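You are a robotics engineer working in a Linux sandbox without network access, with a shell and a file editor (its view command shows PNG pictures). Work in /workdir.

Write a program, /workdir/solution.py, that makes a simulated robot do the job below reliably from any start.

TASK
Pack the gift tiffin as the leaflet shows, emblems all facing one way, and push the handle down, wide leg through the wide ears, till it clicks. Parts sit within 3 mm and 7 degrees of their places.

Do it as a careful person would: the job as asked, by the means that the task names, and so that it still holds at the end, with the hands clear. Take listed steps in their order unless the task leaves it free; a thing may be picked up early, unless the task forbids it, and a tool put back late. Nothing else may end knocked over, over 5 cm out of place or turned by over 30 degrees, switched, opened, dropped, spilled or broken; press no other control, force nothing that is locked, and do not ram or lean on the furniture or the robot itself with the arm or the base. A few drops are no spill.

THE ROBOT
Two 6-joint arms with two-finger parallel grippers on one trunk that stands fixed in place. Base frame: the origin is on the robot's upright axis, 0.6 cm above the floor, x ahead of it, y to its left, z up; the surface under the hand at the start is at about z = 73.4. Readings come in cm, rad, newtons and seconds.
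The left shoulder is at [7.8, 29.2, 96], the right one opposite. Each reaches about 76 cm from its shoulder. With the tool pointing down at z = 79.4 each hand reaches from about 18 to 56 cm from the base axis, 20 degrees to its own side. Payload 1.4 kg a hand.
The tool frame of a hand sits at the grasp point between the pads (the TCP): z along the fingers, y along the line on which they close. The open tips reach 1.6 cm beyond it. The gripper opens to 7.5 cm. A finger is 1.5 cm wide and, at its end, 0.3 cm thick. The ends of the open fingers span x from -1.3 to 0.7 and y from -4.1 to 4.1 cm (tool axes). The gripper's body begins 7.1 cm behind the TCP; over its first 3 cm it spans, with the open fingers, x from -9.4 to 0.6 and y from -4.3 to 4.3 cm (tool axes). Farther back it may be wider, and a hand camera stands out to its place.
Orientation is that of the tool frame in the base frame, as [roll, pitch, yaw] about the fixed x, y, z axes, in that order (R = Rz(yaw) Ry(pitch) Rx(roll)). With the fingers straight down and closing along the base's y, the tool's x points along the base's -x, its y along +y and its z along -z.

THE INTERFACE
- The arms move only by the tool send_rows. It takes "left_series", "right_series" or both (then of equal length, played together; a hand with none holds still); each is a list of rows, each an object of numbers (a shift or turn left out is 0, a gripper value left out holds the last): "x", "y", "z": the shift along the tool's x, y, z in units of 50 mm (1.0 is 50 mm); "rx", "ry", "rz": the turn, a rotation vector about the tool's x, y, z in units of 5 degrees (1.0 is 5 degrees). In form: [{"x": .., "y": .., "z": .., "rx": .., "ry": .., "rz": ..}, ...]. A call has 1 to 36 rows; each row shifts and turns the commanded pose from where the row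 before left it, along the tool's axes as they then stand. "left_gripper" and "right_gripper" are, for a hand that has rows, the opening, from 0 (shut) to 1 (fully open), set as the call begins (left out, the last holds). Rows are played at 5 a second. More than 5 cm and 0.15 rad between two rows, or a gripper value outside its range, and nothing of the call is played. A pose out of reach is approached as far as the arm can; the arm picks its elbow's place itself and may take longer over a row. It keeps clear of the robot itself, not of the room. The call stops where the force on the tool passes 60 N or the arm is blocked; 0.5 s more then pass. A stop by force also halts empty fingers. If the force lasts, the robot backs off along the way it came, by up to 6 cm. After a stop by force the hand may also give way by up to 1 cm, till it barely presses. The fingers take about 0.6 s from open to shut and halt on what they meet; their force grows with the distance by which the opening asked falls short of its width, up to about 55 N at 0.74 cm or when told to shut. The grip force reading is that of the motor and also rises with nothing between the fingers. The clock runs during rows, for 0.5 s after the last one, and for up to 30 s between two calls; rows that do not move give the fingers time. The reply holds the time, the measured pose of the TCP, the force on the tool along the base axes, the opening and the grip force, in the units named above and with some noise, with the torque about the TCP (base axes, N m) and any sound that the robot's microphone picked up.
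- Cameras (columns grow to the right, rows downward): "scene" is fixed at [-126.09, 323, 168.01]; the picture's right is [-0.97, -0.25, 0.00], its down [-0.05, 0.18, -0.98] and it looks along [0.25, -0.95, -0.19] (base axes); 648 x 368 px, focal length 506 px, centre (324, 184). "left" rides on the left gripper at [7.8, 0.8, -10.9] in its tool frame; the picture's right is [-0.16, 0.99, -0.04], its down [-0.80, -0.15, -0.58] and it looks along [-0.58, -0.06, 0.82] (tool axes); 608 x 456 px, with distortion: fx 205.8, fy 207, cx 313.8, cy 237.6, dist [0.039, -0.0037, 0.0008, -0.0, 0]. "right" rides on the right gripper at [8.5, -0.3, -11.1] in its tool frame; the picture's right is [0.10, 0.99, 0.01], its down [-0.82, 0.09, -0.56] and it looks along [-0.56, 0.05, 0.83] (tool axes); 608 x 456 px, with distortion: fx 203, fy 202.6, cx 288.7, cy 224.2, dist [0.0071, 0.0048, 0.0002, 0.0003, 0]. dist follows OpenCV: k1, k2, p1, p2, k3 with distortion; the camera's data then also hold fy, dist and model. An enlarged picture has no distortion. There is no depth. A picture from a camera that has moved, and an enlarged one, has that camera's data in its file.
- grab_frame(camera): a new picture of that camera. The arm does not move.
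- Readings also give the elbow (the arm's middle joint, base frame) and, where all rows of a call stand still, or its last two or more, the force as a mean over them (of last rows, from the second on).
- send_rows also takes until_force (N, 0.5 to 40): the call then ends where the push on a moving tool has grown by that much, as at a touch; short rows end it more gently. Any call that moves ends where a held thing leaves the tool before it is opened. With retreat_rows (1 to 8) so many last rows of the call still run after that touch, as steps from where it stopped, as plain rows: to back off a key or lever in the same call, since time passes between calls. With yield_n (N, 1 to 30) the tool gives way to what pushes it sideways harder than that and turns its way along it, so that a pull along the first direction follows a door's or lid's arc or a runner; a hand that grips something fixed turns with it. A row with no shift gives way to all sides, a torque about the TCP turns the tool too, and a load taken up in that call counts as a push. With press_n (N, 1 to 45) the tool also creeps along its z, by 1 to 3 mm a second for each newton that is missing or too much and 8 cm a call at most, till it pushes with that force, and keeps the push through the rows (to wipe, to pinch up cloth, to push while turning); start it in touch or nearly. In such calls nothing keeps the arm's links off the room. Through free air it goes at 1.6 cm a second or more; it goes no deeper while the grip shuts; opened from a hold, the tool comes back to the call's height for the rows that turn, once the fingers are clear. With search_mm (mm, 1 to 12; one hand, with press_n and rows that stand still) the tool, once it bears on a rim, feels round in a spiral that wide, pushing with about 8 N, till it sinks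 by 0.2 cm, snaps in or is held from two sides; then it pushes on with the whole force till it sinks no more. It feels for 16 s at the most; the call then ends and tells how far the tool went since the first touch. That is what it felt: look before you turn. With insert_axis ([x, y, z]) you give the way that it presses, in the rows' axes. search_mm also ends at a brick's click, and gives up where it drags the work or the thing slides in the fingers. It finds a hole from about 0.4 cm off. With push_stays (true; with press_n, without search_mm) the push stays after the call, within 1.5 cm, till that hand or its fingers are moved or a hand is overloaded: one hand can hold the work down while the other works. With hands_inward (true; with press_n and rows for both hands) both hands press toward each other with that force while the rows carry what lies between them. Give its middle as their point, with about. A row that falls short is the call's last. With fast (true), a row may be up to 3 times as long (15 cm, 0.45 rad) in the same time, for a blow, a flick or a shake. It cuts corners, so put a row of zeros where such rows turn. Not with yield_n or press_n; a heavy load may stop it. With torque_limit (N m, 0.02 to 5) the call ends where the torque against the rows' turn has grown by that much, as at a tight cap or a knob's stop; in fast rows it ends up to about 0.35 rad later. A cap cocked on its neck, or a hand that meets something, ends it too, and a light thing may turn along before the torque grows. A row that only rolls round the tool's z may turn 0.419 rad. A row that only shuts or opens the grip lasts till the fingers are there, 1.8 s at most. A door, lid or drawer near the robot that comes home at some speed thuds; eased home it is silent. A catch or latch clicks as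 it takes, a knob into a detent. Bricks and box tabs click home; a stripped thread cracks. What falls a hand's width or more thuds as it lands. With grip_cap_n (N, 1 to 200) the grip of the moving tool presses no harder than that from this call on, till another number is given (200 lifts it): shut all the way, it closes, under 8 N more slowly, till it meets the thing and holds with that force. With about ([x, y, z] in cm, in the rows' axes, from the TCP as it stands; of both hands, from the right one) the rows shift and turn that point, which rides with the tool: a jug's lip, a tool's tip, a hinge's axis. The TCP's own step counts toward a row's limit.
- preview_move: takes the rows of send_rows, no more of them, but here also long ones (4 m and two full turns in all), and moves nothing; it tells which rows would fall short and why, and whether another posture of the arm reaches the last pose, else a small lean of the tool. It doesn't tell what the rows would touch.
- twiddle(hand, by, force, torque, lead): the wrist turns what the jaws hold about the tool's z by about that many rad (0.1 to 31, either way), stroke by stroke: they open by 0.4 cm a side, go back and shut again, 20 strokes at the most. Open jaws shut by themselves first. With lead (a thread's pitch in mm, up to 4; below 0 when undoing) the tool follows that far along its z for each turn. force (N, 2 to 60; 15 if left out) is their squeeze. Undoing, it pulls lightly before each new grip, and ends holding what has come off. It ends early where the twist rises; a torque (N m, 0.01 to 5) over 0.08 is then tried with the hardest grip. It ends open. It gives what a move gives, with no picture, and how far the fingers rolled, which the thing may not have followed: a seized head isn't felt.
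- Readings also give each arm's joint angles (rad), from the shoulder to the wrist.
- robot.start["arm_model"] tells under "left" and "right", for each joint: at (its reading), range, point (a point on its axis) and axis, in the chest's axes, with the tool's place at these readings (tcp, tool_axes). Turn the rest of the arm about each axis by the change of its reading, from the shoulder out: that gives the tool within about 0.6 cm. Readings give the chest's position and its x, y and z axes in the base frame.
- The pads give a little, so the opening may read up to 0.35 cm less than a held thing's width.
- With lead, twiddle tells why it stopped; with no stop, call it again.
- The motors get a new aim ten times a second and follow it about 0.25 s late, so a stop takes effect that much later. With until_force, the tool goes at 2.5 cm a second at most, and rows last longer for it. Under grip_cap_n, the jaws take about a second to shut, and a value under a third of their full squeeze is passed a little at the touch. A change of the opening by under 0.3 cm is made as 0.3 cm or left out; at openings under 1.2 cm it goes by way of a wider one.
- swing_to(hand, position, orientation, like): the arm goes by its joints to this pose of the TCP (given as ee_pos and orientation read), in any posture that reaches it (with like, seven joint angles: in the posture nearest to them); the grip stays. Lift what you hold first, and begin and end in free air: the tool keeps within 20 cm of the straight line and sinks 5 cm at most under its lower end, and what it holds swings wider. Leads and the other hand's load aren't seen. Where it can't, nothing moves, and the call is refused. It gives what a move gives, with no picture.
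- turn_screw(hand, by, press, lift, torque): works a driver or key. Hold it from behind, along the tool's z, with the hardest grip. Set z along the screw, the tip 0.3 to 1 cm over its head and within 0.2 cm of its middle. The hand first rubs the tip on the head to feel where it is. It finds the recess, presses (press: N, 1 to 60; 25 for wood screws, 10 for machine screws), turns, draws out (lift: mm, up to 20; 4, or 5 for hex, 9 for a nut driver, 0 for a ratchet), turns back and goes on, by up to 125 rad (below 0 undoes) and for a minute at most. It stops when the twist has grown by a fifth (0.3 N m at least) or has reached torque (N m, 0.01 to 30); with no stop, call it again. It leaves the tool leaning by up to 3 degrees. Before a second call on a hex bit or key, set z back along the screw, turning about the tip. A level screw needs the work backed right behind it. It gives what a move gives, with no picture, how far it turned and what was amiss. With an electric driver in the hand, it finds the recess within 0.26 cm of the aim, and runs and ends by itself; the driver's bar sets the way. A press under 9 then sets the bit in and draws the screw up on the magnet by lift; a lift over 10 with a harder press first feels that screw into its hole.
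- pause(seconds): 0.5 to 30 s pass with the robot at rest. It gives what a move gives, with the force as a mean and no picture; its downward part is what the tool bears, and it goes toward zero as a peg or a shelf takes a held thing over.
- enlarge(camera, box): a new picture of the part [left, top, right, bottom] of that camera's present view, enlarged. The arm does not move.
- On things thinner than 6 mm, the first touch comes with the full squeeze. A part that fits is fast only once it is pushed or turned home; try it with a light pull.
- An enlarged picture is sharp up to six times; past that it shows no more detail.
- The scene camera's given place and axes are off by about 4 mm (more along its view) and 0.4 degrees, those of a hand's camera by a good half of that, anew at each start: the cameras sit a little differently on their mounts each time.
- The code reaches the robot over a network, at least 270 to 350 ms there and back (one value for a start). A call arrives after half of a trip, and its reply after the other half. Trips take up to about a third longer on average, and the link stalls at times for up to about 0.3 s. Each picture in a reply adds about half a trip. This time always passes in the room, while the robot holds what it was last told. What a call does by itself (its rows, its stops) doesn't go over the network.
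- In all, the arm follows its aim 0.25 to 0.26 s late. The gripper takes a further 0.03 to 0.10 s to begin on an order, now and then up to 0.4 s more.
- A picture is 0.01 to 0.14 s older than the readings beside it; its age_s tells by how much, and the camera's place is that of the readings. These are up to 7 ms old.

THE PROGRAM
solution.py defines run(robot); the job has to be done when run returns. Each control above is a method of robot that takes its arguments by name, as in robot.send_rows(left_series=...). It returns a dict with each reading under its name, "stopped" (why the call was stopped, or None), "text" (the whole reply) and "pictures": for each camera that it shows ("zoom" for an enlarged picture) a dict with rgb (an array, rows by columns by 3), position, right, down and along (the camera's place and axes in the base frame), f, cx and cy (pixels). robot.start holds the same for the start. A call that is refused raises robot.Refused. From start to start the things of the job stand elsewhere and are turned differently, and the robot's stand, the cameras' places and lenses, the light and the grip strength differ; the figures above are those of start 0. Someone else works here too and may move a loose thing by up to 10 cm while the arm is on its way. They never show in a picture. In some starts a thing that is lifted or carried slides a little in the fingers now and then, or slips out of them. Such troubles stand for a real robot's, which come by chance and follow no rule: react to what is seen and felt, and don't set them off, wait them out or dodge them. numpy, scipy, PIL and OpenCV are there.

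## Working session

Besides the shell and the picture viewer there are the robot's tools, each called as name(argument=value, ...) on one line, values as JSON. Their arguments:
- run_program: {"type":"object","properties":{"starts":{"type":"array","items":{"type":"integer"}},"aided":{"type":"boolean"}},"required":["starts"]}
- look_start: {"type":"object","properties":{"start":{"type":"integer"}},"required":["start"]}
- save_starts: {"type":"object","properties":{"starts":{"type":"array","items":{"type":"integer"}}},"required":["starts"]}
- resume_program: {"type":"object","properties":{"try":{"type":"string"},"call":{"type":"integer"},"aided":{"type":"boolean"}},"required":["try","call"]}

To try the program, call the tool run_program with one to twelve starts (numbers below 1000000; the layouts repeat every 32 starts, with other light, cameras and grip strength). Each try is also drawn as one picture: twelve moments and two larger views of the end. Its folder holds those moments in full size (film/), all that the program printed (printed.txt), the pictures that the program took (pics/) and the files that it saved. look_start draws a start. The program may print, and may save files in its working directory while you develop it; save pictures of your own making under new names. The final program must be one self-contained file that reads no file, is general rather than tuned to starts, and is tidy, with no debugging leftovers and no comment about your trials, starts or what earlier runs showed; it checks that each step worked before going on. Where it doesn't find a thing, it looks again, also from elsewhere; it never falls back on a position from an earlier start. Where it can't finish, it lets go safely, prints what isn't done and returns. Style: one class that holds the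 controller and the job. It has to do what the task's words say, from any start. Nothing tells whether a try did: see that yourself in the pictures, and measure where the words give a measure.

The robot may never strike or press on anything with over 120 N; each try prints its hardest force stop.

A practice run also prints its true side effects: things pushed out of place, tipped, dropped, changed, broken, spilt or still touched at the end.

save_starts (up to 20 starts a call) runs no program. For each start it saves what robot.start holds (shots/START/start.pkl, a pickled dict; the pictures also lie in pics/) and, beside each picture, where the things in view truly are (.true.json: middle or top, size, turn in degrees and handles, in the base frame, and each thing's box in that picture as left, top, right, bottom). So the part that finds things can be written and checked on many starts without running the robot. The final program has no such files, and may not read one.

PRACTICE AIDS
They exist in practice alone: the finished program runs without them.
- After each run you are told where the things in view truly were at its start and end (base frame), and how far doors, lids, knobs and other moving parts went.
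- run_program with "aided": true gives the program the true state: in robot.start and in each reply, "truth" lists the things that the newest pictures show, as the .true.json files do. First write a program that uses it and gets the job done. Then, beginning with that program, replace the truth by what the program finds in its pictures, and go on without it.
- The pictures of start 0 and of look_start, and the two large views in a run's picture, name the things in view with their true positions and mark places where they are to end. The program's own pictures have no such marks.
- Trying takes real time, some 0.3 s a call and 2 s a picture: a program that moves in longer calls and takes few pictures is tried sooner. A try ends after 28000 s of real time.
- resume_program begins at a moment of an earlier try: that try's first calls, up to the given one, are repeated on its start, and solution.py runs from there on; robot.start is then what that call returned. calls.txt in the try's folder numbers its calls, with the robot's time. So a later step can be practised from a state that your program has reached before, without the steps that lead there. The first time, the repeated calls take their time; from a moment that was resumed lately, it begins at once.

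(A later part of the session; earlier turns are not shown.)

```bash
cd /workdir && sed -n 520,1011p src/g_job.py | head -c 29000
```

```text
        for sidesteps, margin in (([0], 2.0), ([0, 7, -7, 16, -16], 2.0), ([0, 4, -4, 11, -11], 1.0)):
            ways = itertools.product(ends[:1], *[corners(end, sidesteps, margin) for end in ends], [goal])
            for way in sorted(ways, key=length)[:1500]:
                if is_clear(*way[1:3], margin):
                    return np.concatenate([straight(arm.name, *pair) for pair in zip(way, way[1:])])
        raise RuntimeError(f"the {arm.name} hand finds no clear way")

    def perch(self, arm, heading, tilt, roll=0.0):
        """A pose high over the table and near the shoulder."""
        pose = turn(Z, heading) @ shift(28 + 12 * tilt, 0, 3 + 6 * tilt) @ pointing(0, tilt)
        joints = solve_joints(arm.name, shift(*SHOULDERS[arm.name]) @ pose)[0]
        return self.true_frames(arm, joints + [0, 0, 0, 0, 0, roll])[-1]

    def park(self, arm):
        if not arm.parked:
            arm.way_out = None
            self.follow(arm, self.route(arm, self.perch(arm, PARKING[arm.name], 8 * DEG)), rest=0)
            arm.parked = True

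    def travel(self, arm, goal, **options):
        self.park(self.arms[arm is self.arms[0]])
        self.busy, arm.way_out = arm, None
        self.follow(arm, self.route(arm, goal), rest=3, **options)
        arm.way_out = goal

    def withdraw(self, arm):
        if arm.way_out is not None:
            self.step(arm, arm.way_out, 0)
            arm.way_out = None

    def width(self, arm):
        return self.reading[arm.name + "_gripper_width"]

    # ------------------------------------------------------------ Planning

    def effort(self, arm, tools, room, opening, rises=(0, CARRY)):
        """How awkward each tool pose is, there and lifted; over BLOCKED if it cannot be taken."""
        poses = shift(z=np.reshape(rises, (-1,) + (1,) * (tools.ndim - 2))) @ tools
        joints, slack = self.joints_for(arm, poses)
        slack = slack.min(axis=0)
        gap = np.zeros(slack.shape)
        balls = hand_balls(opening, arm.camera)
        gap[slack > 0.04] = clearance(room, balls, poses[:, slack > 0.04]).min(axis=0)
        cost = 0.1 / slack.clip(0.01) + 1.5 / gap.clip(0.1, 3) + 0.25 * (joints[0, ..., 4:]**2).sum(axis=-1)
        return np.where(gap > 0.5, cost, BLOCKED + 20 - 10 * gap - 100 * slack.clip(None, 0.04))

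    def easiest(self, tools, costs, room, opening, rises):
        """The arm and the tool pose of least effort; the poses are given for each arm or for both."""
        tools = np.broadcast_to(tools, (2, *np.shape(tools)[-3:]))
        costs = costs + np.array([self.effort(arm, poses, room, opening, rises) + (arm is not self.busy)
                                  for arm, poses in zip(self.arms, tools)])
        side, way = np.unravel_index(costs.argmin(), costs.shape)
        return Record(cost=costs.min(), arm=self.arms[side], tool=tools[side, way])

    def grips(self, thing, final):
        """Grasps, their costs and the opening for a part; fewer if it is to go into a tin."""
        depth, opening, tilts = {"tin": (2.0, 3.4, [-10, 0, 10, 20, 32, 44, 54]),
                                 "tub": (1.5, FULL_OPENING, [0, 10, 20, 30, 38, 45, 51, 57]),
                                 "lid": (1.05, 4.2, [0, 10, 20, 30, 38, 45, 51]),
                                 "handle": (1.0, 4.5, [40, 50, 60, 70])}[thing.shape.kind]
        if final and thing.shape is TUB:
            depth, tilts = (0.65, [14]) if thing is self.things[1] else (1.15, [12, 20, 28])
        return *grasps_of(thing.shape, self.scale, depth, tilts), opening

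    def efforts(self, thing, pose, room, final, rises=(0, CARRY)):
        """The effort of holding a part at a pose, as [arm, way to hold it, turn about it]."""
        grasps, costs, opening = self.grips(thing, final)
        return np.array([self.effort(arm, pose @ grasps, room, opening, rises) + costs[:, None] / 2
                         for arm in self.arms])

    def plan(self, thing, goal, rooms, final, start=None):
        """The best arm and grasp to take a part to a goal, with the rooms at either end."""
        start = thing.pose if start is None else start
        rises = (0, 7, 13.5) if thing.shape is HANDLE else (0, 10 if thing is self.things[1] and final else CARRY)
        costs = (self.efforts(thing, start, rooms[0], final)
                 + self.efforts(thing, goal, rooms[1], final, rises).min(axis=2, keepdims=True))
        side, *way = np.unravel_index(costs.argmin(), costs.shape)
        grasps, _, opening = self.grips(thing, final)
        return Record(cost=costs.min(), arm=self.arms[side], grasp=grasps[tuple(way)], opening=opening, goal=goal, final=final)

    def free_places(self, thing, middle, count):
        """Places on the table among the parts, with room round them and near a wanted middle."""
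        points = np.transpose(grid(np.arange(26, 60, 1.0), np.arange(-35, 65, 1.0)))
        edge = ConvexHull([self.spots[spot].pose[:2, 3] for spot in self.footing]).equations
        points = points[(points @ edge[:, :2].T + edge[:, 2]).max(axis=1) < 0]
        posts = np.array(self.room([thing]).posts)
        gaps = (norm(points[:, None] - posts[:, :2], axis=2) - posts[:, 2]).min(axis=1)
        gaps -= abs(thing.shape.points[:, 0]).max() * self.scale
        costs = np.where(gaps > 1, norm(points - middle, axis=1) + 25 / gaps.clip(1, 6), np.inf)
        for _ in range(count):
            if np.isfinite(costs.min()):
                best = points[costs.argmin()]
                costs[norm(points - best, axis=1) < 3.5] = np.inf
                yield shift(*best, self.table)

    def plan_stopover(self, thing, goal, rooms):
        """A move to a free place from which the part can be taken anew, to go on to its goal."""
        if thing.shape is HANDLE:
            raise RuntimeError("no hand can bring the handle to the tiffin")
        options = []
        yaws = np.arange(0, 360, 360 if thing.shape.turns is None else 45) * DEG
        middle = np.array([38, np.clip(thing.pose[1, 3], -15, 25)])
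        for place in self.free_places(thing, middle, 20):
            for pose in place @ turn(Z, yaws):
                option = self.plan(thing, pose, (rooms[0], rooms[0]), False)
                if option.cost < BLOCKED:
                    option.cost += self.plan(thing, goal, rooms, True, pose).cost
                options += [option] if option.cost < BLOCKED else []
            if len(options) >= 8:
                break
        if not options:
            raise RuntimeError(f"no hand can bring the {thing.name} to its place")
        return min(options, key=lambda option: option.cost)

    def plan_press(self, handle, room):
        """The best arm and tool pose to push on the handle's grip, with the wrist nearly above it."""
        top = apply(handle, [0, 0, HANDLE.height * self.scale])[0]
        tilts = np.radians([10, 13, 16, 20, 24, 28])
        tools = [shift(*top) @ pointing(bearing(shoulder, top), tilts) @ shift(z=-TIP)
                 for shoulder in SHOULDERS.values()]
        return self.easiest(tools, ((tilts - tilts[0]) / (4 * DEG))**2, room, 1.0, (-1, 2))

    def plan_view(self, point, slant):
        """The best arm and tool pose to see a point past the fingers, that far from straight down."""
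        heading, tilt, distance = grid(np.arange(-90, 91, 30) * DEG, np.arange(-15, 45, 5) * DEG, [17, 20, 23, 26])
        sight = np.outer(distance, [-np.sin(17 * DEG), 0, np.cos(17 * DEG)])
        tools = [shift(*point) @ pointing(bearing(SHOULDERS[arm.name], point) + heading, tilt)
                 @ shift(*-(arm.camera[:3, 3] + sight).T) for arm in self.arms]
        costs = ((tilt + 17 * DEG - slant) / (8 * DEG))**2
        return self.easiest(tools, costs, self.room(), FULL_OPENING, (0, -1))

    def site_cost(self, site):
        """How awkward the whole job is with the deep tin standing at a site."""
        total, base, posts = 0.0, site, self.posts_of(DEEP_TIN, site)
        for index, thing in enumerate(self.things[1:], 2):
            seat = base @ shift(z=thing.level * self.scale)
            rooms = self.room(self.things[:index], posts), self.room(self.things[:index])
            cost = self.plan(thing, seat, rooms, True).cost
            if thing.shape is HANDLE:
                cost += self.plan_press(seat, rooms[1]).cost
            elif cost > 12:
                cost = min(cost, 8 + self.efforts(thing, thing.pose, rooms[0], False).min()
                           + self.efforts(thing, seat, rooms[1], True).min())
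            total += min(cost, BLOCKED)
            posts = posts + self.posts_of(thing.shape, seat)
            base = seat if thing.shape.kind == "tin" else base
        return total

    def choose_site(self):
        """Where and how turned the deep tin is best set, for both arms and for the handle."""
        deep, handle = self.things[0], self.things[-1]
        options = [(self.site_cost(levelled(deep.pose)), levelled(deep.pose))]
        empty, full = self.room(self.things), self.room([deep])
        rise = shift(z=sum(thing.level for thing in self.things if thing.shape.turns is not None) * self.scale)
        for place in self.free_places(deep, np.array([34, 0]), 12):
            yaws = [bearing(base, place[:3, 3]) + angle * DEG for base in SHOULDERS.values()
                    for angle in (90, -90, 60, -60, 120, -120)]
            for site in place @ turn(Z, yaws):
                if self.plan(handle, rise @ site, (empty, empty), True).cost < BLOCKED:
                    move = min(self.plan(deep, site, (full, full), True).cost, 15)
                    options.append((self.site_cost(site) + move, site))
        return min(options, key=lambda option: option[0])[1]

    # ------------------------------------------------------------ Handling

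    def seat_of(self, thing):
        return levelled(self.base.pose) @ shift(z=thing.level * self.scale)

    def is_over_stack(self, pose):
        return self.base is not None and norm((pose - self.base.pose)[:2, 3]) < 4

    def is_seated(self, thing):
        """Whether a part sits centred, fully down and, if it has ears, in line with the top tin."""
        miss = difference(thing.pose, self.seat_of(thing))
        twist = 0.0 if thing.shape.turns is None else abs(miss[5])
        if thing.shape is TUB:
            return norm(miss[:2]) < 0.2
        if thing.shape is HANDLE:
            return norm(miss[:2]) < 1.2 and miss[2] < 0.7 and twist < 12 * DEG
        return norm(miss[:2]) < 0.35 and miss[2] + 4 * lean_of(thing.pose) < 0.35 and twist < 2.5 * DEG

    def bring(self, thing, goal):
        """Moves a part to its goal, or to a stopover from which it can be taken better."""
        stack = self.packed if self.is_over_stack(thing.pose) else []
        rooms = self.room([thing, *stack]), self.room([thing, *self.packed])
        plan = self.plan(thing, goal, rooms, True)
        if plan.cost > BLOCKED:
            plan = self.plan_stopover(thing, goal, rooms)
        self.pick(thing, plan, rooms[0])
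        self.deliver(plan.arm)

    def pick(self, thing, plan, room):
        arm = plan.arm

        def hover(distance):
            upright = thing.rest not in (None, STAND_FLOOR)
            grasp = (levelled(thing.pose) if upright else thing.pose) @ plan.grasp
            return grasp @ shift(z=-distance) if thing.shape is HANDLE else shift(z=distance) @ grasp

        self.travel(arm, hover(CARRY), opening=plan.opening)
        self.look(arm, thing, reach=2.5)
        moved = norm(difference(hover(CARRY), arm.way_out) * [1, 1, 1, 6, 6, 6])
        if moved > 3 or self.effort(arm, hover(0)[None], room, plan.opening)[0] > BLOCKED:
            raise RuntimeError(f"the {thing.name} stands otherwise than planned for")
        self.step(arm, hover(3.2), 0.8)
        self.look(arm, thing)
        self.settle(arm, hover(2.4), 0.15, tries=4)
        arm.way_out = hover(CARRY)
        self.step(arm, hover(1.0))
        self.settle(arm, hover(0), 0.1, tries=3)
        self.grip(arm, thing)
        arm.plan, arm.tries, arm.way_out = plan, 0, shift(z=CARRY) @ self.aim(arm)
        self.lower(arm, self.aim(arm), (1.5, 3.5, CARRY) if thing.shape is HANDLE else (2, CARRY))
        self.look(arm)

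    def grip(self, arm, thing):
        opening, thing.spot = arm.opening, None
        self.send(arm, [], rest=5, opening=0.0, grip_cap_n=20 if thing.shape is TUB else 200)
        if self.width(arm) < LEAST_WIDTH[thing.shape.kind]:
            self.send(arm, [], opening=opening)
            raise RuntimeError(f"the fingers missed the {thing.name}")
        arm.load, arm.hold, thing.rest = thing, inv(self.tool(arm)) @ thing.pose, None

    def release_opening(self, arm):
        if arm.load.shape is TUB:
            return 5.49 * self.scale + (0.3 if arm.load is self.things[1] else 0.6)
        return self.width(arm) + 1.2

    def let_go(self, arm):
        opening, arm.load = self.release_opening(arm), None
        self.send(arm, [], rest=3, opening=opening)

    def deliver(self, arm):
        """Takes the load where it is meant to go; after several failures, back to the table."""
        arm.tries += 1
        if arm.tries > 3:
            self.set_aside(arm)
        elif not arm.plan.final or self.base is None:
            self.put_down(arm, arm.plan.goal)
        elif arm.load.shape is HANDLE:
            self.thread(arm)
        else:
            self.stack(arm)

    def best_turn(self, arm, places, room):
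        """Of the poses given for the load, the one that suits the arm best; a round load may turn."""
        turns = turn(Z, np.arange(0, 360, 10 if arm.load.shape.turns is None else 360) * DEG)
        poses = (np.reshape(places, (-1, 1, 4, 4)) @ turns).reshape(-1, 4, 4)
        return poses[self.effort(arm, poses @ inv(arm.hold), room, self.width(arm) + 1).argmin()]

    def set_aside(self, arm):
        if arm.load.shape is HANDLE:
            self.put_down(arm, levelled(self.spots[self.stand].pose))
        else:
            places = [place @ turn(Z, np.arange(0, 360, 30) * DEG)
                      for place in self.free_places(arm.load, arm.load.pose[:2, 3], 5)]
            self.put_down(arm, places)

    def put_down(self, arm, places):
        """Sets the load on the table, or the handle in its stand."""
        thing = arm.load
        place = self.best_turn(arm, places, self.room([thing]))
        self.travel(arm, shift(z=CARRY) @ place @ inv(arm.hold))
        self.look(arm)
        rest, mouth = (STAND_FLOOR, STAND_TOP - 0.3) if thing.shape is HANDLE else (0.0, 1.5)
        goal = shift(z=self.table + rest * self.scale - place[2, 3]) @ place @ inv(arm.hold)
        self.settle(arm, shift(z=mouth) @ goal, 0.15, tries=5)
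        self.lower(arm, goal, (0.4, -0.1))
        self.let_go(arm)
        thing.pose, thing.rest = goal @ arm.hold, rest
        self.withdraw(arm)
        self.look(arm, thing)

    def stack(self, arm):
        """Sets the load in or on the top tin, as low as the fingers can go."""
        thing, base = arm.load, self.base
        seat = self.seat_of(thing)
        spin = inv(seat) @ self.best_turn(arm, seat, self.room([thing, *self.packed]))

        def goal(height=0.0):
            return shift(z=height) @ self.seat_of(thing) @ spin @ inv(arm.hold)

        def lowest():
            return max(0.0, finger_stop(inv(base.pose) @ goal(), self.release_opening(arm), base.shape, self.scale))

        mouth = (base.shape.height - thing.level) * self.scale
        self.travel(arm, goal(mouth + 4))
        self.look(arm, base)
        self.settle(arm, goal(mouth + 2), 0.25, twist=0.012)
        self.look(arm, base, reach=0.8)
        arm.way_out = goal(max(mouth + 2, CARRY))
        if thing.shape is TUB:
            self.lower(arm, goal(), np.arange(lowest() + 0.9, mouth + 1.5, 1.5)[::-1])
            self.look(arm, base, reach=0.8)
            self.settle(arm, goal(max(lowest(), 0.2)), 0.05, tries=9, twist=1)
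            if lowest() < 0.1:
                self.step(arm, goal(lowest()))
        else:
            self.settle(arm, goal(mouth + 0.4), 0.08, tries=7, twist=0.012)
            self.lower(arm, goal(), (0.35, -0.05))
        self.let_go(arm)
        thing.pose, base.spot = goal() @ arm.hold, None
        self.step(arm, shift(z=1.5) @ self.aim(arm), 0)
        self.withdraw(arm)
        if thing.shape is not TUB:
            self.look(arm, thing)

    def reach_in(self, plan, outward, opening):
        """Brings the empty fingers to a planned pose in the top tin, along a line, checking by eye."""
        arm, base = plan.arm, self.base
        relative = shift(*-base.pose[:3, 3]) @ plan.tool

        def goal(distance):
            return shift(*base.pose[:3, 3] + distance * outward) @ relative

        if plan.cost > BLOCKED:
            raise RuntimeError(f"no hand gets at the tub in the {base.name}")
        self.travel(arm, goal(7), opening=opening)
        self.look(arm, base)
        self.settle(arm, goal(3.5), 0.12, tries=4)
        self.look(arm, base, reach=0.8)
        arm.way_out, base.spot = goal(7), None
        self.settle(arm, goal(1.5), 0.1, tries=4)
        self.step(arm, goal(0.6))
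        self.settle(arm, goal(0), 0.08, tries=3)

    def slide(self, tub):
        """Takes a tub between the fingers where it stands, and slides it to the middle of its tin."""
        offset, opening = (self.seat_of(tub) - tub.pose)[:3, 3], 5.49 * self.scale + 0.7
        inward = shift(*offset * max(0, 1 - 0.8 / norm(offset)))
        tools = (inward @ tub.pose @ self.grips(tub, True)[0]).reshape(-1, 4, 4)
        stops = np.array([finger_stop(inv(self.base.pose) @ tool, opening, self.base.shape, self.scale)
                          for tool in tools])
        plan = self.easiest(shift(z=stops.clip(0, 0.7)) @ tools, 10 * (stops + 0.5).clip(0),
                            self.room([tub, *self.packed]), opening, (0, 7))
        self.reach_in(plan, np.array([0, 0, 1]), opening)
        arm, tub.pose = plan.arm, shift(*-offset) @ self.seat_of(tub)
        self.grip(arm, tub)
        arm.plan, arm.tries = Record(final=True), 0
        self.settle(arm, shift(z=0.1) @ self.seat_of(tub) @ inv(arm.hold), 0.05, tries=9, twist=1)
        arm.way_out = shift(z=CARRY) @ self.aim(arm)
        self.let_go(arm)
        self.withdraw(arm)

    def nudge(self, tub):
        """Pushes a tub that is too deep to be gripped to the middle, with the shut fingers' side."""
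        offset, lean = (self.seat_of(tub) - tub.pose)[:3, 3], 22 * DEG
        edge = (tub.pose @ turn(Z, bearing(offset, np.zeros(3)))
                @ shift(TUB.ring[0] * self.scale + NUDGE, 0, TUB.height * self.scale - 0.6) @ turn(Y, -lean))
        tools = edge @ pointing(np.radians([90, -90]), 16 * DEG) @ shift(z=-TIP)
        plan = self.easiest(tools, 0, self.room([tub, *self.packed]), 0.0, (0, 7))
        self.reach_in(plan, edge[:3, 2], 0.0)
        start = self.aim(plan.arm)
        self.creep(plan.arm, offset + 0.15 * unit(offset))
        self.creep(plan.arm, (start - self.aim(plan.arm))[:3, 3])
        self.withdraw(plan.arm)

    # ------------------------------------------------------------ The handle

    def push_on(self, arm):
        return self.reading[arm.name + "_ft_force"][2]

    def thread(self, arm):
        """Feeds the handle's legs down through the ears, into the deep tin's sockets."""
        handle, base = arm.load, self.base

        def goal(height):
            return shift(z=height) @ self.seat_of(handle) @ inv(arm.hold)

        self.clicked = False
        mouth = (FLAT_TIN.height - 0.525 - handle.level) * self.scale
        self.travel(arm, goal(mouth + 3.2))
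        self.look(arm, base)
        self.settle(arm, goal(mouth + 1.3), 0.15, twist=0.01)
        self.look(arm, base, reach=0.6)
        self.settle(arm, goal(mouth + 0.4), 0.08, tries=7, twist=0.012)
        arm.way_out, base.spot = goal(mouth + 2), None
        for height in [mouth - 0.3, *np.linspace(mouth - 1, 0, 12), -0.2]:
            self.step(arm, goal(height), (0.4, 0.4, 0.6, 0, 0, 0))
            if self.push_on(arm) > 9:
                break
        if self.miss(arm, goal(0))[2] < -0.8:
            raise RuntimeError("the handle's legs catch on the way down")
        self.let_go(arm)
        arm.way_out = self.aim(arm) @ shift(z=-5)
        self.withdraw(arm)
        self.look(arm, handle)

    def press(self, handle):
        """Pushes the handle straight down, a few newtons more at a time, until it clicks."""
        plan = self.plan_press(handle.pose, self.room([handle]))
        arm = plan.arm
        self.travel(arm, shift(z=2) @ plan.tool, opening=4.0)
        self.look(arm, handle)
        top = apply(handle.pose, [0, 0, HANDLE.height * self.scale])[0]
        tool = shift(*top - apply(plan.tool, [0, 0, TIP])[0]) @ plan.tool
        self.send(arm, [], rest=4, opening=0.5)
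        self.settle(arm, shift(z=0.4) @ tool, 0.08)
        lead, arm.way_out = arm.lead, shift(z=2) @ tool
        for depth in np.arange(0.3, 4.6, 0.3):
            if self.clicked or self.push_on(arm) > 45:
                break
            arm.lead = lead + WRIST_YIELD * overhangs(arm.name, arm.wanted) * max(self.push_on(arm) - 4, 0)
            self.follow(arm, straight(arm.name, self.aim(arm), shift(z=-depth) @ tool))
        arm.lead = lead
        self.withdraw(arm)
        if not self.clicked:
            raise RuntimeError("the handle did not click")

    # ------------------------------------------------------------ The whole job

    def advance(self, thing):
        """Does the next thing that there is to do for a part."""
        if self.surveyed and any(other.lost for other in self.things):
            self.search(self.busy)
        if thing.lost and self.base and not self.base.lost:
            self.inspect(thing)
        self.survey()
        if self.busy.load:
            self.deliver(self.busy)
        elif self.base is None:
            if self.site is None:
                self.site = self.choose_site()
            thing.packed = norm(difference(thing.pose, self.site) * [1, 1, 0, 0, 0, 8]) < 1.5
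            if not thing.packed:
                self.bring(thing, self.site)
        elif not self.is_over_stack(thing.pose):
            self.bring(thing, self.seat_of(thing))
        else:
            if thing.spot is None:
                self.inspect(thing)
            if not thing.lost:
                self.finish(thing)

    def finish(self, thing):
        """Accepts a part on the stack, or else corrects it."""
        base = self.base
        if self.is_seated(thing):
            if thing.shape is HANDLE:
                self.press(thing)
            elif thing.shape is LID:
                base.shape = CLOSED_TIN
            thing.packed, thing.rest, thing.spot = True, base.rest + thing.level, None
        elif thing is self.things[1]:
            self.nudge(thing)
        elif thing.shape is TUB:
            self.slide(thing)
        else:
            self.bring(thing, self.seat_of(thing))

    def recover(self):
        """After trouble: backs off, and notes whether the load is gone."""
        arm = self.busy
        if arm.load:
            self.send(arm, [], rest=4)
            if self.width(arm) < LEAST_WIDTH[arm.load.shape.kind]:
                arm.load.lost, arm.load = True, None
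        self.withdraw(arm)
        if self.base is None and arm.load is None:
            self.site = None

    def attempt(self, action, *arguments):
        try:
            action(*arguments)
            return True
        except (RuntimeError, ValueError, cv2.error, self.robot.Refused) as trouble:
            print("Trouble:", trouble)
            return False

    def pack(self):
        for arm in self.arms:
            self.seat_camera(arm)
        for thing in self.things:
            for _ in range(14):
                if not thing.packed and not self.attempt(self.advance, thing):
                    self.attempt(self.recover)
            if not thing.packed:
                break
        for _ in range(3):
            if self.busy.load and not self.attempt(self.set_aside, self.busy):
                self.attempt(self.recover)
        for arm in self.arms:
            self.attempt(self.park, arm)
        left = [thing.name for thing in self.things if not thing.packed]
        print("Not done: " + ", ".join(left) if left else "The tiffin is packed.")


NUDGE = 0.75


def run(robot):
    TiffinPacker(robot).pack()
```

```bash
cd /workdir && cat src/d_parts.py src/f_room.py; cat dev/harness.py
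```

```text
def tin_shape(height, foot, ear_bottom, lid=()):
    """A tin with its narrow ear toward +x; its emblem then faces -y."""
    ear_top = height - 0.525
    ears = [(1, 1.07), (-1, 1.46)]
    solids = [lathe([(4.67, foot), (4.67, height - 0.02)]),
              *[block([4.66 * side, 5.88 * side], [-half, half], [ear_bottom, ear_top])
                for side, half in ears],
              lathe([(4.05, 0), (4.27, 0.22), (4.27, foot + 0.1)]), *lid]
    mouths = [(block([4.81 * side, 5.735 * side], [0.14 - half, half - 0.14], [ear_top])[[0, 1, 3, 2]],
               index) for index, (side, half) in enumerate(ears, 1)]
    seams = [(corners[48:96], 4) for corners in lid[:1]]
    paint = lathe([(4.67, z) for z in np.linspace(1.1, height - 0.8, 5)])
    return make_shape(solids, None if lid else (4.52, height - 0.1), mouths + seams, kind="tin", height=height,
                      middle=[0, 0, 0.7 * height], ring=(4.52, height), paint=paint, facing=unit(paint * [1, 1, 0]),
                      turns=np.arange(-90, 90, 3) * DEG,
                      posts=[(0, 4.7, height), (4.9, 1.7, ear_top), (-4.9, 1.7, ear_top)])


def tub_shape():
    body = lathe([(2.66, 0), (2.745, 2.35), (2.745, 2.95), (2.6, 3.1)])
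    return make_shape([body], kind="tub", height=3.1, middle=[0, 0, 2], ring=(2.72, 3.0), turns=None,
                      paint=lathe([(1.9, 3.1), (2.25, 3.1)]), facing=[0, 0, 1],
                      posts=[(0, 2.75, 3.1)])


def lid_shape():
    solids = [lathe([(4.64, 0.67), (4.64, 0.72), (3.0, 1.27), (0.9, 1.62)]),
              lathe([(1.03, 1.94), (1.03, 2.83), (0.69, 3.12)], 24),
              lathe([(4.05, 0), (4.27, 0.22), (4.27, 0.7)])]
    return make_shape(solids, kind="lid", height=3.12, middle=[0, 0, 1], ring=(4.64, 0.7), turns=None,
                      paint=lathe([(2.7, 1.3), (3.7, 1.0)]), facing=[0, 0, 1],
                      posts=[(0, 4.65, 1.3), (0, 1.05, 3.1)])


def handle_shape():
    """The handle standing on its tips, with its narrow leg toward +x."""
    barrel = lathe([(0.66, -4.1), (0.91, -3.7), (1.0, 0), (0.91, 3.7), (0.66, 4.1)], 24)
    solids = [barrel[:, ::-1] + [0, 0, BAR],
              block([-5.42, 5.42], [-0.375, 0.375], [BAR - 0.12, BAR + 0.12])]
    for side, half in ((1, 0.48), (-1, 0.87)):
        sections = [(0.175, 0), (half, 1.25), (half, 14.2), (0.375, BAR - 0.12)]
        solids.append(np.vstack([block([5.13 * side, 5.42 * side], [-y, y], [z])
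                                 for y, z in sections]))
    return make_shape(solids, kind="handle", height=BAR + 1, middle=[0, 0, BAR], ring=(None, BAR), turns=np.zeros(1),
                      paint=block(np.linspace(-3.4, 3.4, 30), [0], [BAR]), facing=[0, 0, 1],
                      posts=[(x, 1.4, BAR + 1) for x in (-4.6, -2.3, 0, 2.3, 4.6)])


def gripper_solids(opening):
    """Both fingers and the gripper's body, in the tool's frame."""
    rings = [block([back, 0.6], [opening / 2, opening / 2 + thick], [z]) for z, back, thick in FINGER]
    pieces = [np.r_[a, b] * [1, side, 1] for a, b in zip(rings, rings[1:]) for side in (1, -1)]
    return pieces + [block([-9.4, 0.6], [-5.2, 5.2], [-7.1, -13])]


BAR = 15.5
STAND_FLOOR, STAND_TOP = 0.95, 4.1
FINGER = [(TIP, -0.53, 0.26), (-1.2, -2.68, 0.77), (-3.4, -4.9, 1.5), (-6.0, -9.4, 2.4),
          (-7.1, -9.4, 2.4)]
DEEP_TIN, FLAT_TIN = tin_shape(7.5, 0.21, 5.135), tin_shape(4.8, 0.52, 3.08)
TUB, LID, HANDLE = tub_shape(), lid_shape(), handle_shape()
CLOSED_TIN = tin_shape(4.8, 0.52, 3.08, [corners + [0, 0, 4.26] for corners in LID.solids[:2]])
FINGERTIPS = make_shape(gripper_solids(FULL_OPENING)[:2], middle=[0, 0, 0], turns=None)

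# Each paint as tint_of() gives it.
GREEN, YELLOW, RED = [-0.30, 0.09, -0.34], [0.13, 0.48, -0.22], [0.48, -0.07, -0.34]
BROWN, BLUE, PINK = [0.33, 0.08, -0.40], [-0.42, -0.61, -0.32], [0.30, -0.23, 0.0]
TEAL, WOOD = [-0.48, 0.03, -0.22], [0.29, 0.25, -0.22]

# The leaflet's steps: each part, its paint, and how high it sits in the frame of the tin before it.
STEPS = [("deep tin", DEEP_TIN, GREEN, 0.0),
         ("first choco tub", TUB, BROWN, 0.44),
         ("second choco tub", TUB, BROWN, 3.54),
         ("yellow tin", FLAT_TIN, YELLOW, 6.96),
         ("cheese tub", TUB, BLUE, 0.75),
         ("red tin", FLAT_TIN, RED, 4.26),
         ("jam tub", TUB, PINK, 0.75),
         ("lid", LID, TEAL, 4.26),
         ("handle", HANDLE, WOOD, -5.61)]


# ---------------------------------------------------------------- Room to move

BEAM_MIDDLE, BEAM_HALF = np.array([4.0, 0.0, 82.0]), np.array([12.5, 42.5, 3.5])
BLOCKED = 100.0
WRIST_YIELD = np.array([0, 0, 0, 1e-3, 1e-3, 1e-3])
CARRY = 6.0
PARKING = {"left": 50 * DEG, "right": -40 * DEG}

# Hand, heading, tilt and roll in degrees; the first six show the whole table.
LOOKOUTS = [("left", -15, -5, -35), ("left", -30, 15, -35), ("left", 30, -5, 0), ("left", 45, 15, 0),
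            ("right", 45, 15, 35), ("right", 0, 25, -70), ("right", 15, 25, 35), ("right", 15, 0, 0),
            ("left", -45, 35, -35), ("left", -10, 28, 0), ("left", 15, 5, -35), ("left", 30, -5, 35),
            ("left", 60, 15, 70)]


def hand_balls(opening, camera):
    """Balls that cover the hand and its camera: x, y, z and radius in the tool's frame."""
    fingers = [(x, side * (opening + thick) / 2, z, thick / 2) for z, back, thick in FINGER[:4]
               for x in np.linspace(back + thick / 2, 0.6 - thick / 2, int(2 - back / 2.5))
               for side in (1, -1)]
    body = [(x, y, -9.0, 2.8) for x in (-7.3, -1.7) for y in (-3.3, 3.3)]
    wrist = [(-4.4, 0, -13, 3.4), (-4.4, 0, -18, 4.0), (-4.4, 0, -24, 4.5)]
    return np.array(fingers + body + wrist + [(3, 0, -13, 1.0), (*apply(camera, [0, 0, -2])[0], 2.2)])


def clearance(room, balls, poses):
    """For each pose, the least gap between the balls that ride on it and the room.

    The room holds upright posts (x, y, radius, top), a floor, the robot's beam, and a fence round
    the parts that slopes outward like the leaflet behind it.
    """
    points, radii = apply(poses, balls[:, :3]).astype(np.float32), balls[:, 3]
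    x, y, z = np.moveaxis(points, -1, 0)
    beyond = (points[..., :2] @ room.fence[:, :2].T + room.fence[:, 2]).max(axis=-1)
    gaps = np.minimum(z - room.floor, 7.5 + 0.5 * (z - room.table) - beyond)
    gaps = np.minimum(gaps, norm((abs(points - BEAM_MIDDLE) - BEAM_HALF).clip(0), axis=-1))
    for post_x, post_y, radius, top in room.posts:
        aside, over = np.hypot(x - post_x, y - post_y) - radius, z - top
        gaps = np.minimum(gaps, np.hypot(aside.clip(0), over.clip(0)) + np.maximum(aside, over).clip(None, 0))
    return (gaps - radii).min(axis=-1)


def grasps_of(shape, scale, depth, tilts):
    """Tool poses in a part's frame, as [way to hold it, turn about a round part], and their costs."""
    def pinch(tilt, contact):
        ahead = contact * np.tan(tilt - 20 * DEG)
        rise = 0.6 * abs(np.sin(tilt)) - 0.2
        return shift(ahead, 0, shape.height * scale - depth + rise) @ pointing(0, tilt) @ shift(z=-TIP)

    tilts = np.array(tilts) * DEG
    if shape.kind == "handle":
        tilt, side, half, pitch = grid(tilts, [1, -1], [0, np.pi], np.radians([-12, 0, 12, 22, 30]))
        poses = (shift(z=BAR * scale) @ turn(X, side * tilt) @ pointing(half, pitch)
                 @ shift(0.3, 0, depth - TIP))
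        return poses[:, None], ((tilt - 50 * DEG) / (15 * DEG))**2 + (pitch / (8 * DEG))**2
    if shape.kind == "tin":
        angle, half, side, tilt = grid([0, 44, 60, 75, 90, 105, 120, 136], [0, 180], [1, -1], tilts)
        wall = turn(Z, (angle + half) * DEG) @ shift(np.where(angle == 0, 5.1, 4.48) * scale)
        poses = wall @ turn(Z, side * 90 * DEG) @ pinch(tilt, depth)
        near_ear = np.where(angle == 0, 1.5, ((angle - 90) / 45)**4)
        return poses[:, None], ((tilt - 18 * DEG) / (20 * DEG))**2 + near_ear
    poses = turn(Z, np.arange(24) * 15 * DEG) @ pinch(tilts, depth / 2)[:, None]
    return poses, ((tilts - 20 * DEG) / (15 * DEG))**2


def finger_stop(tool, opening, tin, scale):
    """How far above a pose, given in a tin's frame, the fingers' backs come to the tin's rim."""
    z, back, thick = np.transpose(FINGER[::-1])
    along = np.arange(-6, TIP, 0.05)
    edges = [np.c_[x, side * (opening / 2 + np.interp(along, z, thick)), along]
             for x in (np.full_like(along, 0.6), np.interp(along, z, back)) for side in (1, -1)]
    points = apply(tool, np.vstack(edges))
    return tin.height * scale - points[norm(points[:, :2], axis=1) > 4.42 * scale - 0.28, 2].min()




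# ================================================================ DEV HARNESS
import pickle as _pk, time as _time, traceback as _tb, os as _os, sys as _sys
np.set_printoptions(precision=2, suppress=True, linewidth=200)
_KEY = {"deep tin": "deep", "first choco tub": "choco", "second choco tub": "choco", "yellow tin": "yellow", "cheese tub": "cheese",
        "red tin": "red", "jam tub": "jam", "lid": "lid", "handle": "handle"}
_H = Record(n=0, truth=[], clock=0.0, pic=0, job=None, fits=[], depth=0)


def _f(v, d=2):
    return "[" + " ".join(("%." + str(d) + "f") % x for x in np.ravel(v)) + "]"


def _say(*a):
    with open("trace.txt", "a") as f:
        print("%4d %4.0f" % (_H.n, _H.clock), " " * _H.depth, *a, file=f)


class _Proxy:
    def __init__(s, robot):
        s.r, s.start, s.Refused = robot, robot.start, robot.Refused
        s.f = open("log.pkl", "wb") if "offline" not in vars(robot) else None
        s.keep("start", {}, robot.start)

    def keep(s, name, k, r):
        if s.f:
            _pk.dump((name, k, r), s.f)
            s.f.flush()
        _H.clock = r.get("clock", _H.clock)
        if r.get("pictures"):
            _H.truth = r.get("truth") or []
            if isinstance(_H.truth, dict):
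                _H.truth = _H.truth.get("things", [])

    def __getattr__(s, name):
        def call(**k):
            _H.n += 1
            try:
                r = getattr(s.r, name)(**k)
            except s.Refused as e:
                s.keep(name, k, {"refused": str(e)})
                raise
            s.keep(name, k, r)
            for l in r.get("text", "").split("\n"):
                if "heard" in l or "out of reach" in l or "stopped" in l:
                    _say("!!", l[:200])
            return r
        return call


def _true(thing, pose):
    c = [t for t in _H.truth if _KEY[thing.name] in t["name"] and "stand" not in t["name"]]
    if not c:
        return ""
    h = thing.shape.height
    mid = apply(pose, [0, 0, h / 2 * _H.job.scale])[0]
    t = min(c, key=lambda t: norm(t["centre"] - mid))
    e = "" if thing.shape.turns is None else " dyaw %.1f" % ((yaw_of(pose) / DEG - t["yaw"] + 180) % 360 - 180)
    return "ERR" + _f(mid - t["centre"]) + e + (" tilt %s" % t["tilt"] if t.get("tilt") else "")


def _wrap(name, after=None, before=None, deep=0):
    if not hasattr(TiffinPacker, name):
        return
    old = getattr(TiffinPacker, name)

    def new(self, *a, **k):
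        _H.job = self
        if before:
            before(self, *a, **k)
        _H.depth += deep
        try:
            r = old(self, *a, **k)
        except Exception as e:
            if not hasattr(e, "said"):
                e.said = 1
                _say("RAISE in", name, e, "" if isinstance(e, RuntimeError) else _tb.format_exc())
            raise
        finally:
            _H.depth -= deep
        if after:
            after(self, r, *a, **k)
        return r
    setattr(TiffinPacker, name, new)


_fit_shape = fit_shape


def fit_shape(view, shape, guesses, reach, lean, above, halves=(0,), **k):
    fit = _fit_shape(view, shape, guesses, reach, lean, above, halves, **k)
    _H.fit = fit
    if halves:
        im = (255 * (view.rgb[:, :, ::-1] / max(np.percentile(view.rgb, 99), 100)).clip(0, 1) ** .7 * (.75 + .25 * view.clear[..., None])).astype(np.uint8)
        im = np.ascontiguousarray(im)
        e = outline(view, shape, fit.pose, above)
        z = view.focal / e.seen[:, 2].clip(3)
        o, s = nearest_edges(view, e, max(1.5, .04 * z.mean()))
        for u, g, c in zip(e.pixels, (s > 0) & (abs(o) < np.maximum(.06 * z, 1.4)), pixels_at(view.clear, e.pixels)):
            cv2.circle(im, tuple(int(x) for x in np.rint(u * 16).clip(-1e6, 1e6)), 20, (255, 128, 0) if not c else (0, 255, 0) if g else (0, 0, 255), -1, cv2.LINE_AA, 4)
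        _H.pic += 1
        cv2.imwrite("fit_%04d_%03d.jpg" % (_H.n, _H.pic), im[::-1, ::-1])
    return fit


def _ps(P):
    return _f(P[:3, 3]) + " y%.1f l%.1f" % (yaw_of(P) / DEG, lean_of(P) / DEG)


def _fs():
    f = _H.fit
    return "sup %.2f sh %.2f" % (f.support, f.shown) + (" lead %.0f" % (f.merit - f.rival.merit) if hasattr(f, "rival") else "")


def _save(self, *a, **k):
    d = {k: v for k, v in vars(self).items() if k != "robot"}
    shapes = {id(v): n for n, v in globals().items() if isinstance(v, Record) and n.isupper() and n[0] != "_"}
    with open("state_%04d.pkl" % _H.n, "wb") as f:
        p = _pk.Pickler(f)
        p.persistent_id = lambda o: shapes.get(id(o))
        p.dump(d)


_wrap("measure", lambda s, r, view, thing, *a, **k: _say("see" if r else "NOT", view.arm.name[0], thing.name, _fs(), *([
    "#%d" % thing.spot, _ps(thing.pose), "mf %.0f/%d s%.3f t%.2f" % (s.misfit, len(s.sightings), s.scale, s.table), _true(thing, thing.pose)] if r else [])))
_wrap("measure_load", lambda s, r, view, *a, **k: _say("load", view.arm.load.name, _fs(), _ps(view.arm.load.pose), "moved",
      _f(difference(view.arm.hold, _H.hold) / [1, 1, 1, DEG, DEG, DEG]), "w%.2f" % s.width(view.arm), _true(view.arm.load, view.arm.load.pose)),
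      lambda s, view, *a, **k: setattr(_H, "hold", view.arm.hold))
_wrap("settle", lambda s, r, arm, goal, *a, **k: _say("settled in", _H.n - _H.n0, _f(s.miss(arm, goal) / [1, 1, 1, DEG, DEG, DEG]), "F", _f(s.reading[arm.name + "_ft_force"], 0)),
      lambda s, *a, **k: setattr(_H, "n0", _H.n))
_wrap("step", lambda s, r, arm, goal, *a, **k: _say("   .", _f(s.miss(arm, goal) / [1, 1, 1, DEG, DEG, DEG]), "z%.1f" % goal[2, 3], "F", _f(s.reading[arm.name + "_ft_force"], 0), "w%.2f" % s.width(arm)))
_wrap("travel", lambda s, r, arm, goal, *a, **k: _say("went", arm.name[0], _f(goal[:3, 3], 1), "q", _f(arm.wanted), "miss", _f(s.miss(arm, goal) / [1, 1, 1, DEG, DEG, DEG], 1)))
_wrap("pick", None, lambda s, thing, plan, room: _say("PICK", thing.name, plan.arm.name, "cost %.1f tilt %.0f" % (plan.cost, 180 - lean_of(thing.pose @ plan.grasp) / DEG), "to", _ps(plan.goal)), 1)
_wrap("choose_site", lambda s, r: _say("SITE", _ps(r), "model", _f(s.model[:2], 3), *[_f(s.model[a.columns] * ([1e3] * 6 + [1e4] * 6 + [10] * 6 + [1e3] * 3), 0) for a in s.arms]))
def _rel(s, thing):
    t = [[t for t in _H.truth if _KEY[x.name] in t["name"] and "stand" not in t["name"]] for x in (thing, s.base)]
    if not all(t):
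        return ""
    a = min(t[0], key=lambda t: norm(t["centre"] - apply(thing.pose, [0, 0, thing.shape.height / 2])[0]))
    return "TRUE" + _f(np.subtract(a["centre"], t[1][0]["centre"])[:2], 1) + " dz%.1f y%.0f t%s" % (a["foot_top_z"][0] - t[1][0]["foot_top_z"][0] - thing.level * s.scale, a["yaw"] - t[1][0]["yaw"], a["tilt"])


_wrap("is_seated", lambda s, r, thing: _say("SEATED" if r else "UNSEATED", thing.name, _f(difference(thing.pose, s.seat_of(thing))[:3]), "yaw %.1f lean %.1f" % ((yaw_of(thing.pose) - yaw_of(s.base.pose)) / DEG, lean_of(thing.pose) / DEG), _rel(s, thing)))
_wrap("follow", lambda s, r, arm, *a, **k: _sys._getframe(2).f_code.co_name == "press" and _say("push", _f(s.miss(arm, s.aim(arm)) / [1, 1, 1, DEG, DEG, DEG]), _f(s.reading[arm.name + "_ft_force"], 0)))


def _count(s):
    _H.troubles = getattr(_H, "troubles", 0) + 1
    if _H.troubles > MAX_TROUBLES:
        raise SystemExit


MAX_TROUBLES = 8
_wrap("recover", None, _count)
_wrap("advance", None, _save)
for _n in "search put_down stack thread press let_go recover inspect slide nudge set_aside".split():
    _wrap(_n, None, lambda s, *a, _n=_n, **k: _say(_n.upper()), 1)
for _n in "bring look route send follow advance".split():
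    _wrap(_n)
def _tints(s, r):
    _H.truth = [t for c in ("scene",) for t in s.robot.grab_frame(camera=c).get("truth", [])]
    print("FOUND", *["%s%s%s" % (t.name[:3], _f(t.pose[:2, 3], 0), "" if t.shape.turns is None else "%.0f/%.0f" % (yaw_of(t.pose) / DEG, t.lead)) for t in s.things], "calls", _H.n, "mf %.0f/%d" % (s.misfit, len(s.sightings)))
    if SURVEY_ONLY:
        raise SystemExit


SURVEY_ONLY = False
_wrap("tell_apart", _tints)
_run = run
RESUME = None


def run(robot):
    proxy = _Proxy(robot)
    t = _time.process_time()
    try:
        if RESUME:
            job = TiffinPacker.__new__(TiffinPacker)
            u = _pk.Unpickler(__import__("io").BytesIO(__import__("zlib").decompress(__import__("base64").b64decode(RESUME[1]))))
            u.persistent_load = lambda n: globals()[n]
            vars(job).update(u.load(), robot=proxy)
            _H.n = RESUME[0]
            job.seat_camera = lambda arm: None
            job.pack()
        else:
            _run(proxy)
    except SystemExit:
        return
    except Exception:
        print("EXC", repr(_sys.exc_info()[1]), [(f.name, f.lineno) for f in _tb.extract_tb(_sys.exc_info()[2]) if f.name != "new"])
    _say("END cpu %.0f" % (_time.process_time() - t))
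```

```bash
cd /workdir && ls runs | tail -12; grep -n "PICK red" runs/022_start6/trace.txt | head; awk '/PICK red/{f=1} f' runs/022_start6/trace.txt | head -60 | cut -c1-190
```

```text
020_start2
020_start21
020_start27
020_start30
021_start0
021_start11
021_start2
021_start27
022_start3
022_start4
022_start5
022_start6
237: 197  425  PICK red tin left cost 2.1 tilt 20 to [35.90 -6.08 85.55] y-81.7 l0.0
275: 228  498  PICK red tin right cost 1.6 tilt 20 to [35.92 -6.08 85.55] y-81.6 l0.0
302: 254  566  PICK red tin right cost 2.5 tilt 15 to [34.89 -10.09 85.43] y-66.7 l0.0
 197  425  PICK red tin left cost 2.1 tilt 20 to [35.90 -6.08 85.55] y-81.7 l0.0
 199  442   went l [49.8 52.5 84.2] q [0.45 0.88 -0.49 0.91 0.27 -0.94] miss [-0.2 -0.1 0.0 -0.1 0.7 0.3]
 200  442   see l red tin sup 0.91 sh 0.98 lead 27 #8 [45.27 53.98 73.71] y96.7 l0.2 mf 197/51 s1.038 t73.78 ERR[-1.82 0.27 0.10] dyaw 0.7
 201  445      . [0.15 0.05 -0.08 -0.01 -0.11 -0.13] z81.4 F [0 -0 2] w3.58
 202  445   see l red tin sup 0.92 sh 0.94 lead 24 #8 [45.30 54.01 73.68] y96.8 l0.2 mf 201/52 s1.039 t73.77 ERR[-1.79 0.30 0.07] dyaw 0.8
 203  448      . [0.08 0.02 0.12 -0.05 -0.20 -0.11] z80.6 F [-3 -2 1] w3.58
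 203  448   settled in 1 [0.08 0.02 0.12 -0.05 -0.20 -0.11] F [-3 -2 1]
 204  450      . [-0.01 -0.07 -0.03 -0.03 -0.09 -0.19] z79.2 F [0 0 2] w3.58
 205  452      . [-0.07 0.01 0.05 -0.04 -0.08 -0.07] z78.2 F [-0 -0 3] w3.58
 205  452   settled in 1 [-0.07 0.01 0.05 -0.04 -0.08 -0.07] F [-0 -0 3]
 207  456      . [0.01 0.10 0.90 0.01 -0.27 -0.27] z80.1 F [2 2 -6] w0.41
 208  458      . [0.02 0.11 0.18 0.30 -0.27 -0.66] z84.1 F [5 2 -5] w0.28
 209  458   RAISE in measure_load the red tin is not as it was in the fingers 
 209  458  RECOVER
 211  463      . [0.02 0.10 0.17 0.30 -0.27 -0.66] z84.1 F [7 3 -4] w0.27
 211  463  STACK
 213  475   went l [31.3 -5.0 94.5] q [-0.91 0.52 -0.29 1.03 -0.26 0.74] miss [0.1 -1.6 -0.0 -2.9 -0.1 -2.3]
 214  475   RAISE in measure_load the red tin is not as it was in the fingers 
 214  475  RECOVER
 216  480      . [0.10 -1.60 -0.04 -2.89 -0.13 -2.15] z94.5 F [-1 3 -0] w0.20
 216  480  STACK
 217  482   went l [31.3 -5.0 94.5] q [-0.91 0.52 -0.29 1.03 -0.26 0.74] miss [0.1 -1.6 -0.0 -2.9 -0.1 -2.1]
 218  482   RAISE in measure_load the red tin is not as it was in the fingers 
 218  482  RECOVER
 220  486      . [0.10 -1.59 -0.04 -2.89 -0.13 -2.03] z94.5 F [-0 3 -0] w0.20
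 220  486  STACK
 221  489   went l [31.3 -5.0 94.5] q [-0.91 0.52 -0.29 1.03 -0.26 0.74] miss [0.1 -1.6 -0.0 -2.9 -0.1 -2.0]
 222  489   RAISE in measure_load the red tin is not as it was in the fingers 
 222  489  RECOVER
 224  493      . [0.08 -1.57 -0.02 -2.77 -0.15 -2.04] z94.5 F [-6 9 -4] w0.20
 224  493  SET_ASIDE
 224  493   PUT_DOWN
 225  496    !! heard: thud
 225  496    !! stopped in row 7 (left hand): the held thing left the tool; the commanded pose is now the measured one
 225  496    RAISE in send the left hand stopped: stopped in row 7 (left hand): the held thing left the tool; the commanded pose is now the measured one 
 225  496  RECOVER
 226  498  SEARCH
 228  498   see l red tin sup 0.91 sh 0.88 lead 18 #16 [32.42 5.00 73.75] y-93.0 l0.1 mf 206/53 s1.039 t73.76 ERR[-1.67 0.10 0.15] dyaw -0.0
 228  498  PICK red tin right cost 1.6 tilt 20 to [35.92 -6.08 85.55] y-81.6 l0.0
 232  522   went r [28.2 7.1 84.2] q [1.04 0.55 0.10 0.50 -0.03 0.07] miss [0.7 0.3 0.3 0.7 -0.2 -0.6]
 233  522   see r red tin sup 0.94 sh 0.91 lead 21 #16 [32.40 5.10 73.77] y-93.1 l0.0 mf 209/54 s1.039 t73.73 ERR[-1.70 0.20 0.16] dyaw -0.1
 234  525      . [0.02 -0.07 -0.05 0.13 0.23 -0.16] z81.5 F [1 -0 2] w3.43
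 235  525   see r red tin sup 0.92 sh 0.90 lead 30 #16 [32.46 5.00 73.76] y-93.3 l0.0 mf 213/55 s1.039 t73.74 ERR[-1.64 0.10 0.15] dyaw -0.3
 236  528      . [0.01 0.09 0.05 0.06 0.33 0.05] z80.7 F [0 2 2] w3.43
 236  528   settled in 1 [0.01 0.09 0.05 0.06 0.33 0.05] F [0 2 2]
 237  530      . [0.05 0.10 0.00 -0.03 0.40 0.05] z79.3 F [-0 0 2] w3.43
 238  531      . [-0.02 -0.00 0.04 -0.10 0.31 0.01] z78.3 F [-1 -0 2] w3.43
 238  531   settled in 1 [-0.02 -0.00 0.04 -0.10 0.31 0.01] F [-1 -0 2]
 240  535      . [0.18 0.31 0.59 0.55 -0.35 0.18] z80.3 F [-0 0 -7] w0.43
 241  538      . [0.06 -0.03 0.27 0.42 -0.37 0.20] z84.3 F [2 4 -6] w0.43
 242  538   load red tin sup 0.97 sh 0.75 lead 22 [32.45 4.88 79.75] y-95.2 l1.2 moved [0.01 -0.07 -0.16 1.73 -0.23 1.47] w0.43 ERR[-1.48 0.13 0.34] dyaw -0.2 tilt 2
 242  538  STACK
 243  543   went r [31.3 -5.0 94.4] q [0.75 0.18 0.18 0.83 0.16 -0.42] miss [-0.1 0.0 -0.3 0.4 -0.3 1.0]
 244  543   load red tin sup 0.96 sh 0.79 lead 0 [35.82 -6.43 89.60] y-84.3 l3.1 moved [0.55 0.04 0.58 -0.24 2.53 1.78] w0.36 ERR[-1.29 -0.03 0.19] dyaw -0.3 tilt 3
 244  543   NOT r yellow tin sup 0.29 sh 0.46 lead 0
 244  543   RAISE in look the yellow tin is not where it was 
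 244  543  RECOVER
 246  548      . [-0.09 0.03 -0.28 0.37 -0.25 1.03] z94.4 F [4 4 -2] w0.36
 246  548  SEARCH
 249  561  went l [30.7 20.8 98.7] q [-0.26 0.24 -0.01 1.43 0.00 -0.61] miss [0.1 0.1 -0.2 0.4 0.1 0.3]
```

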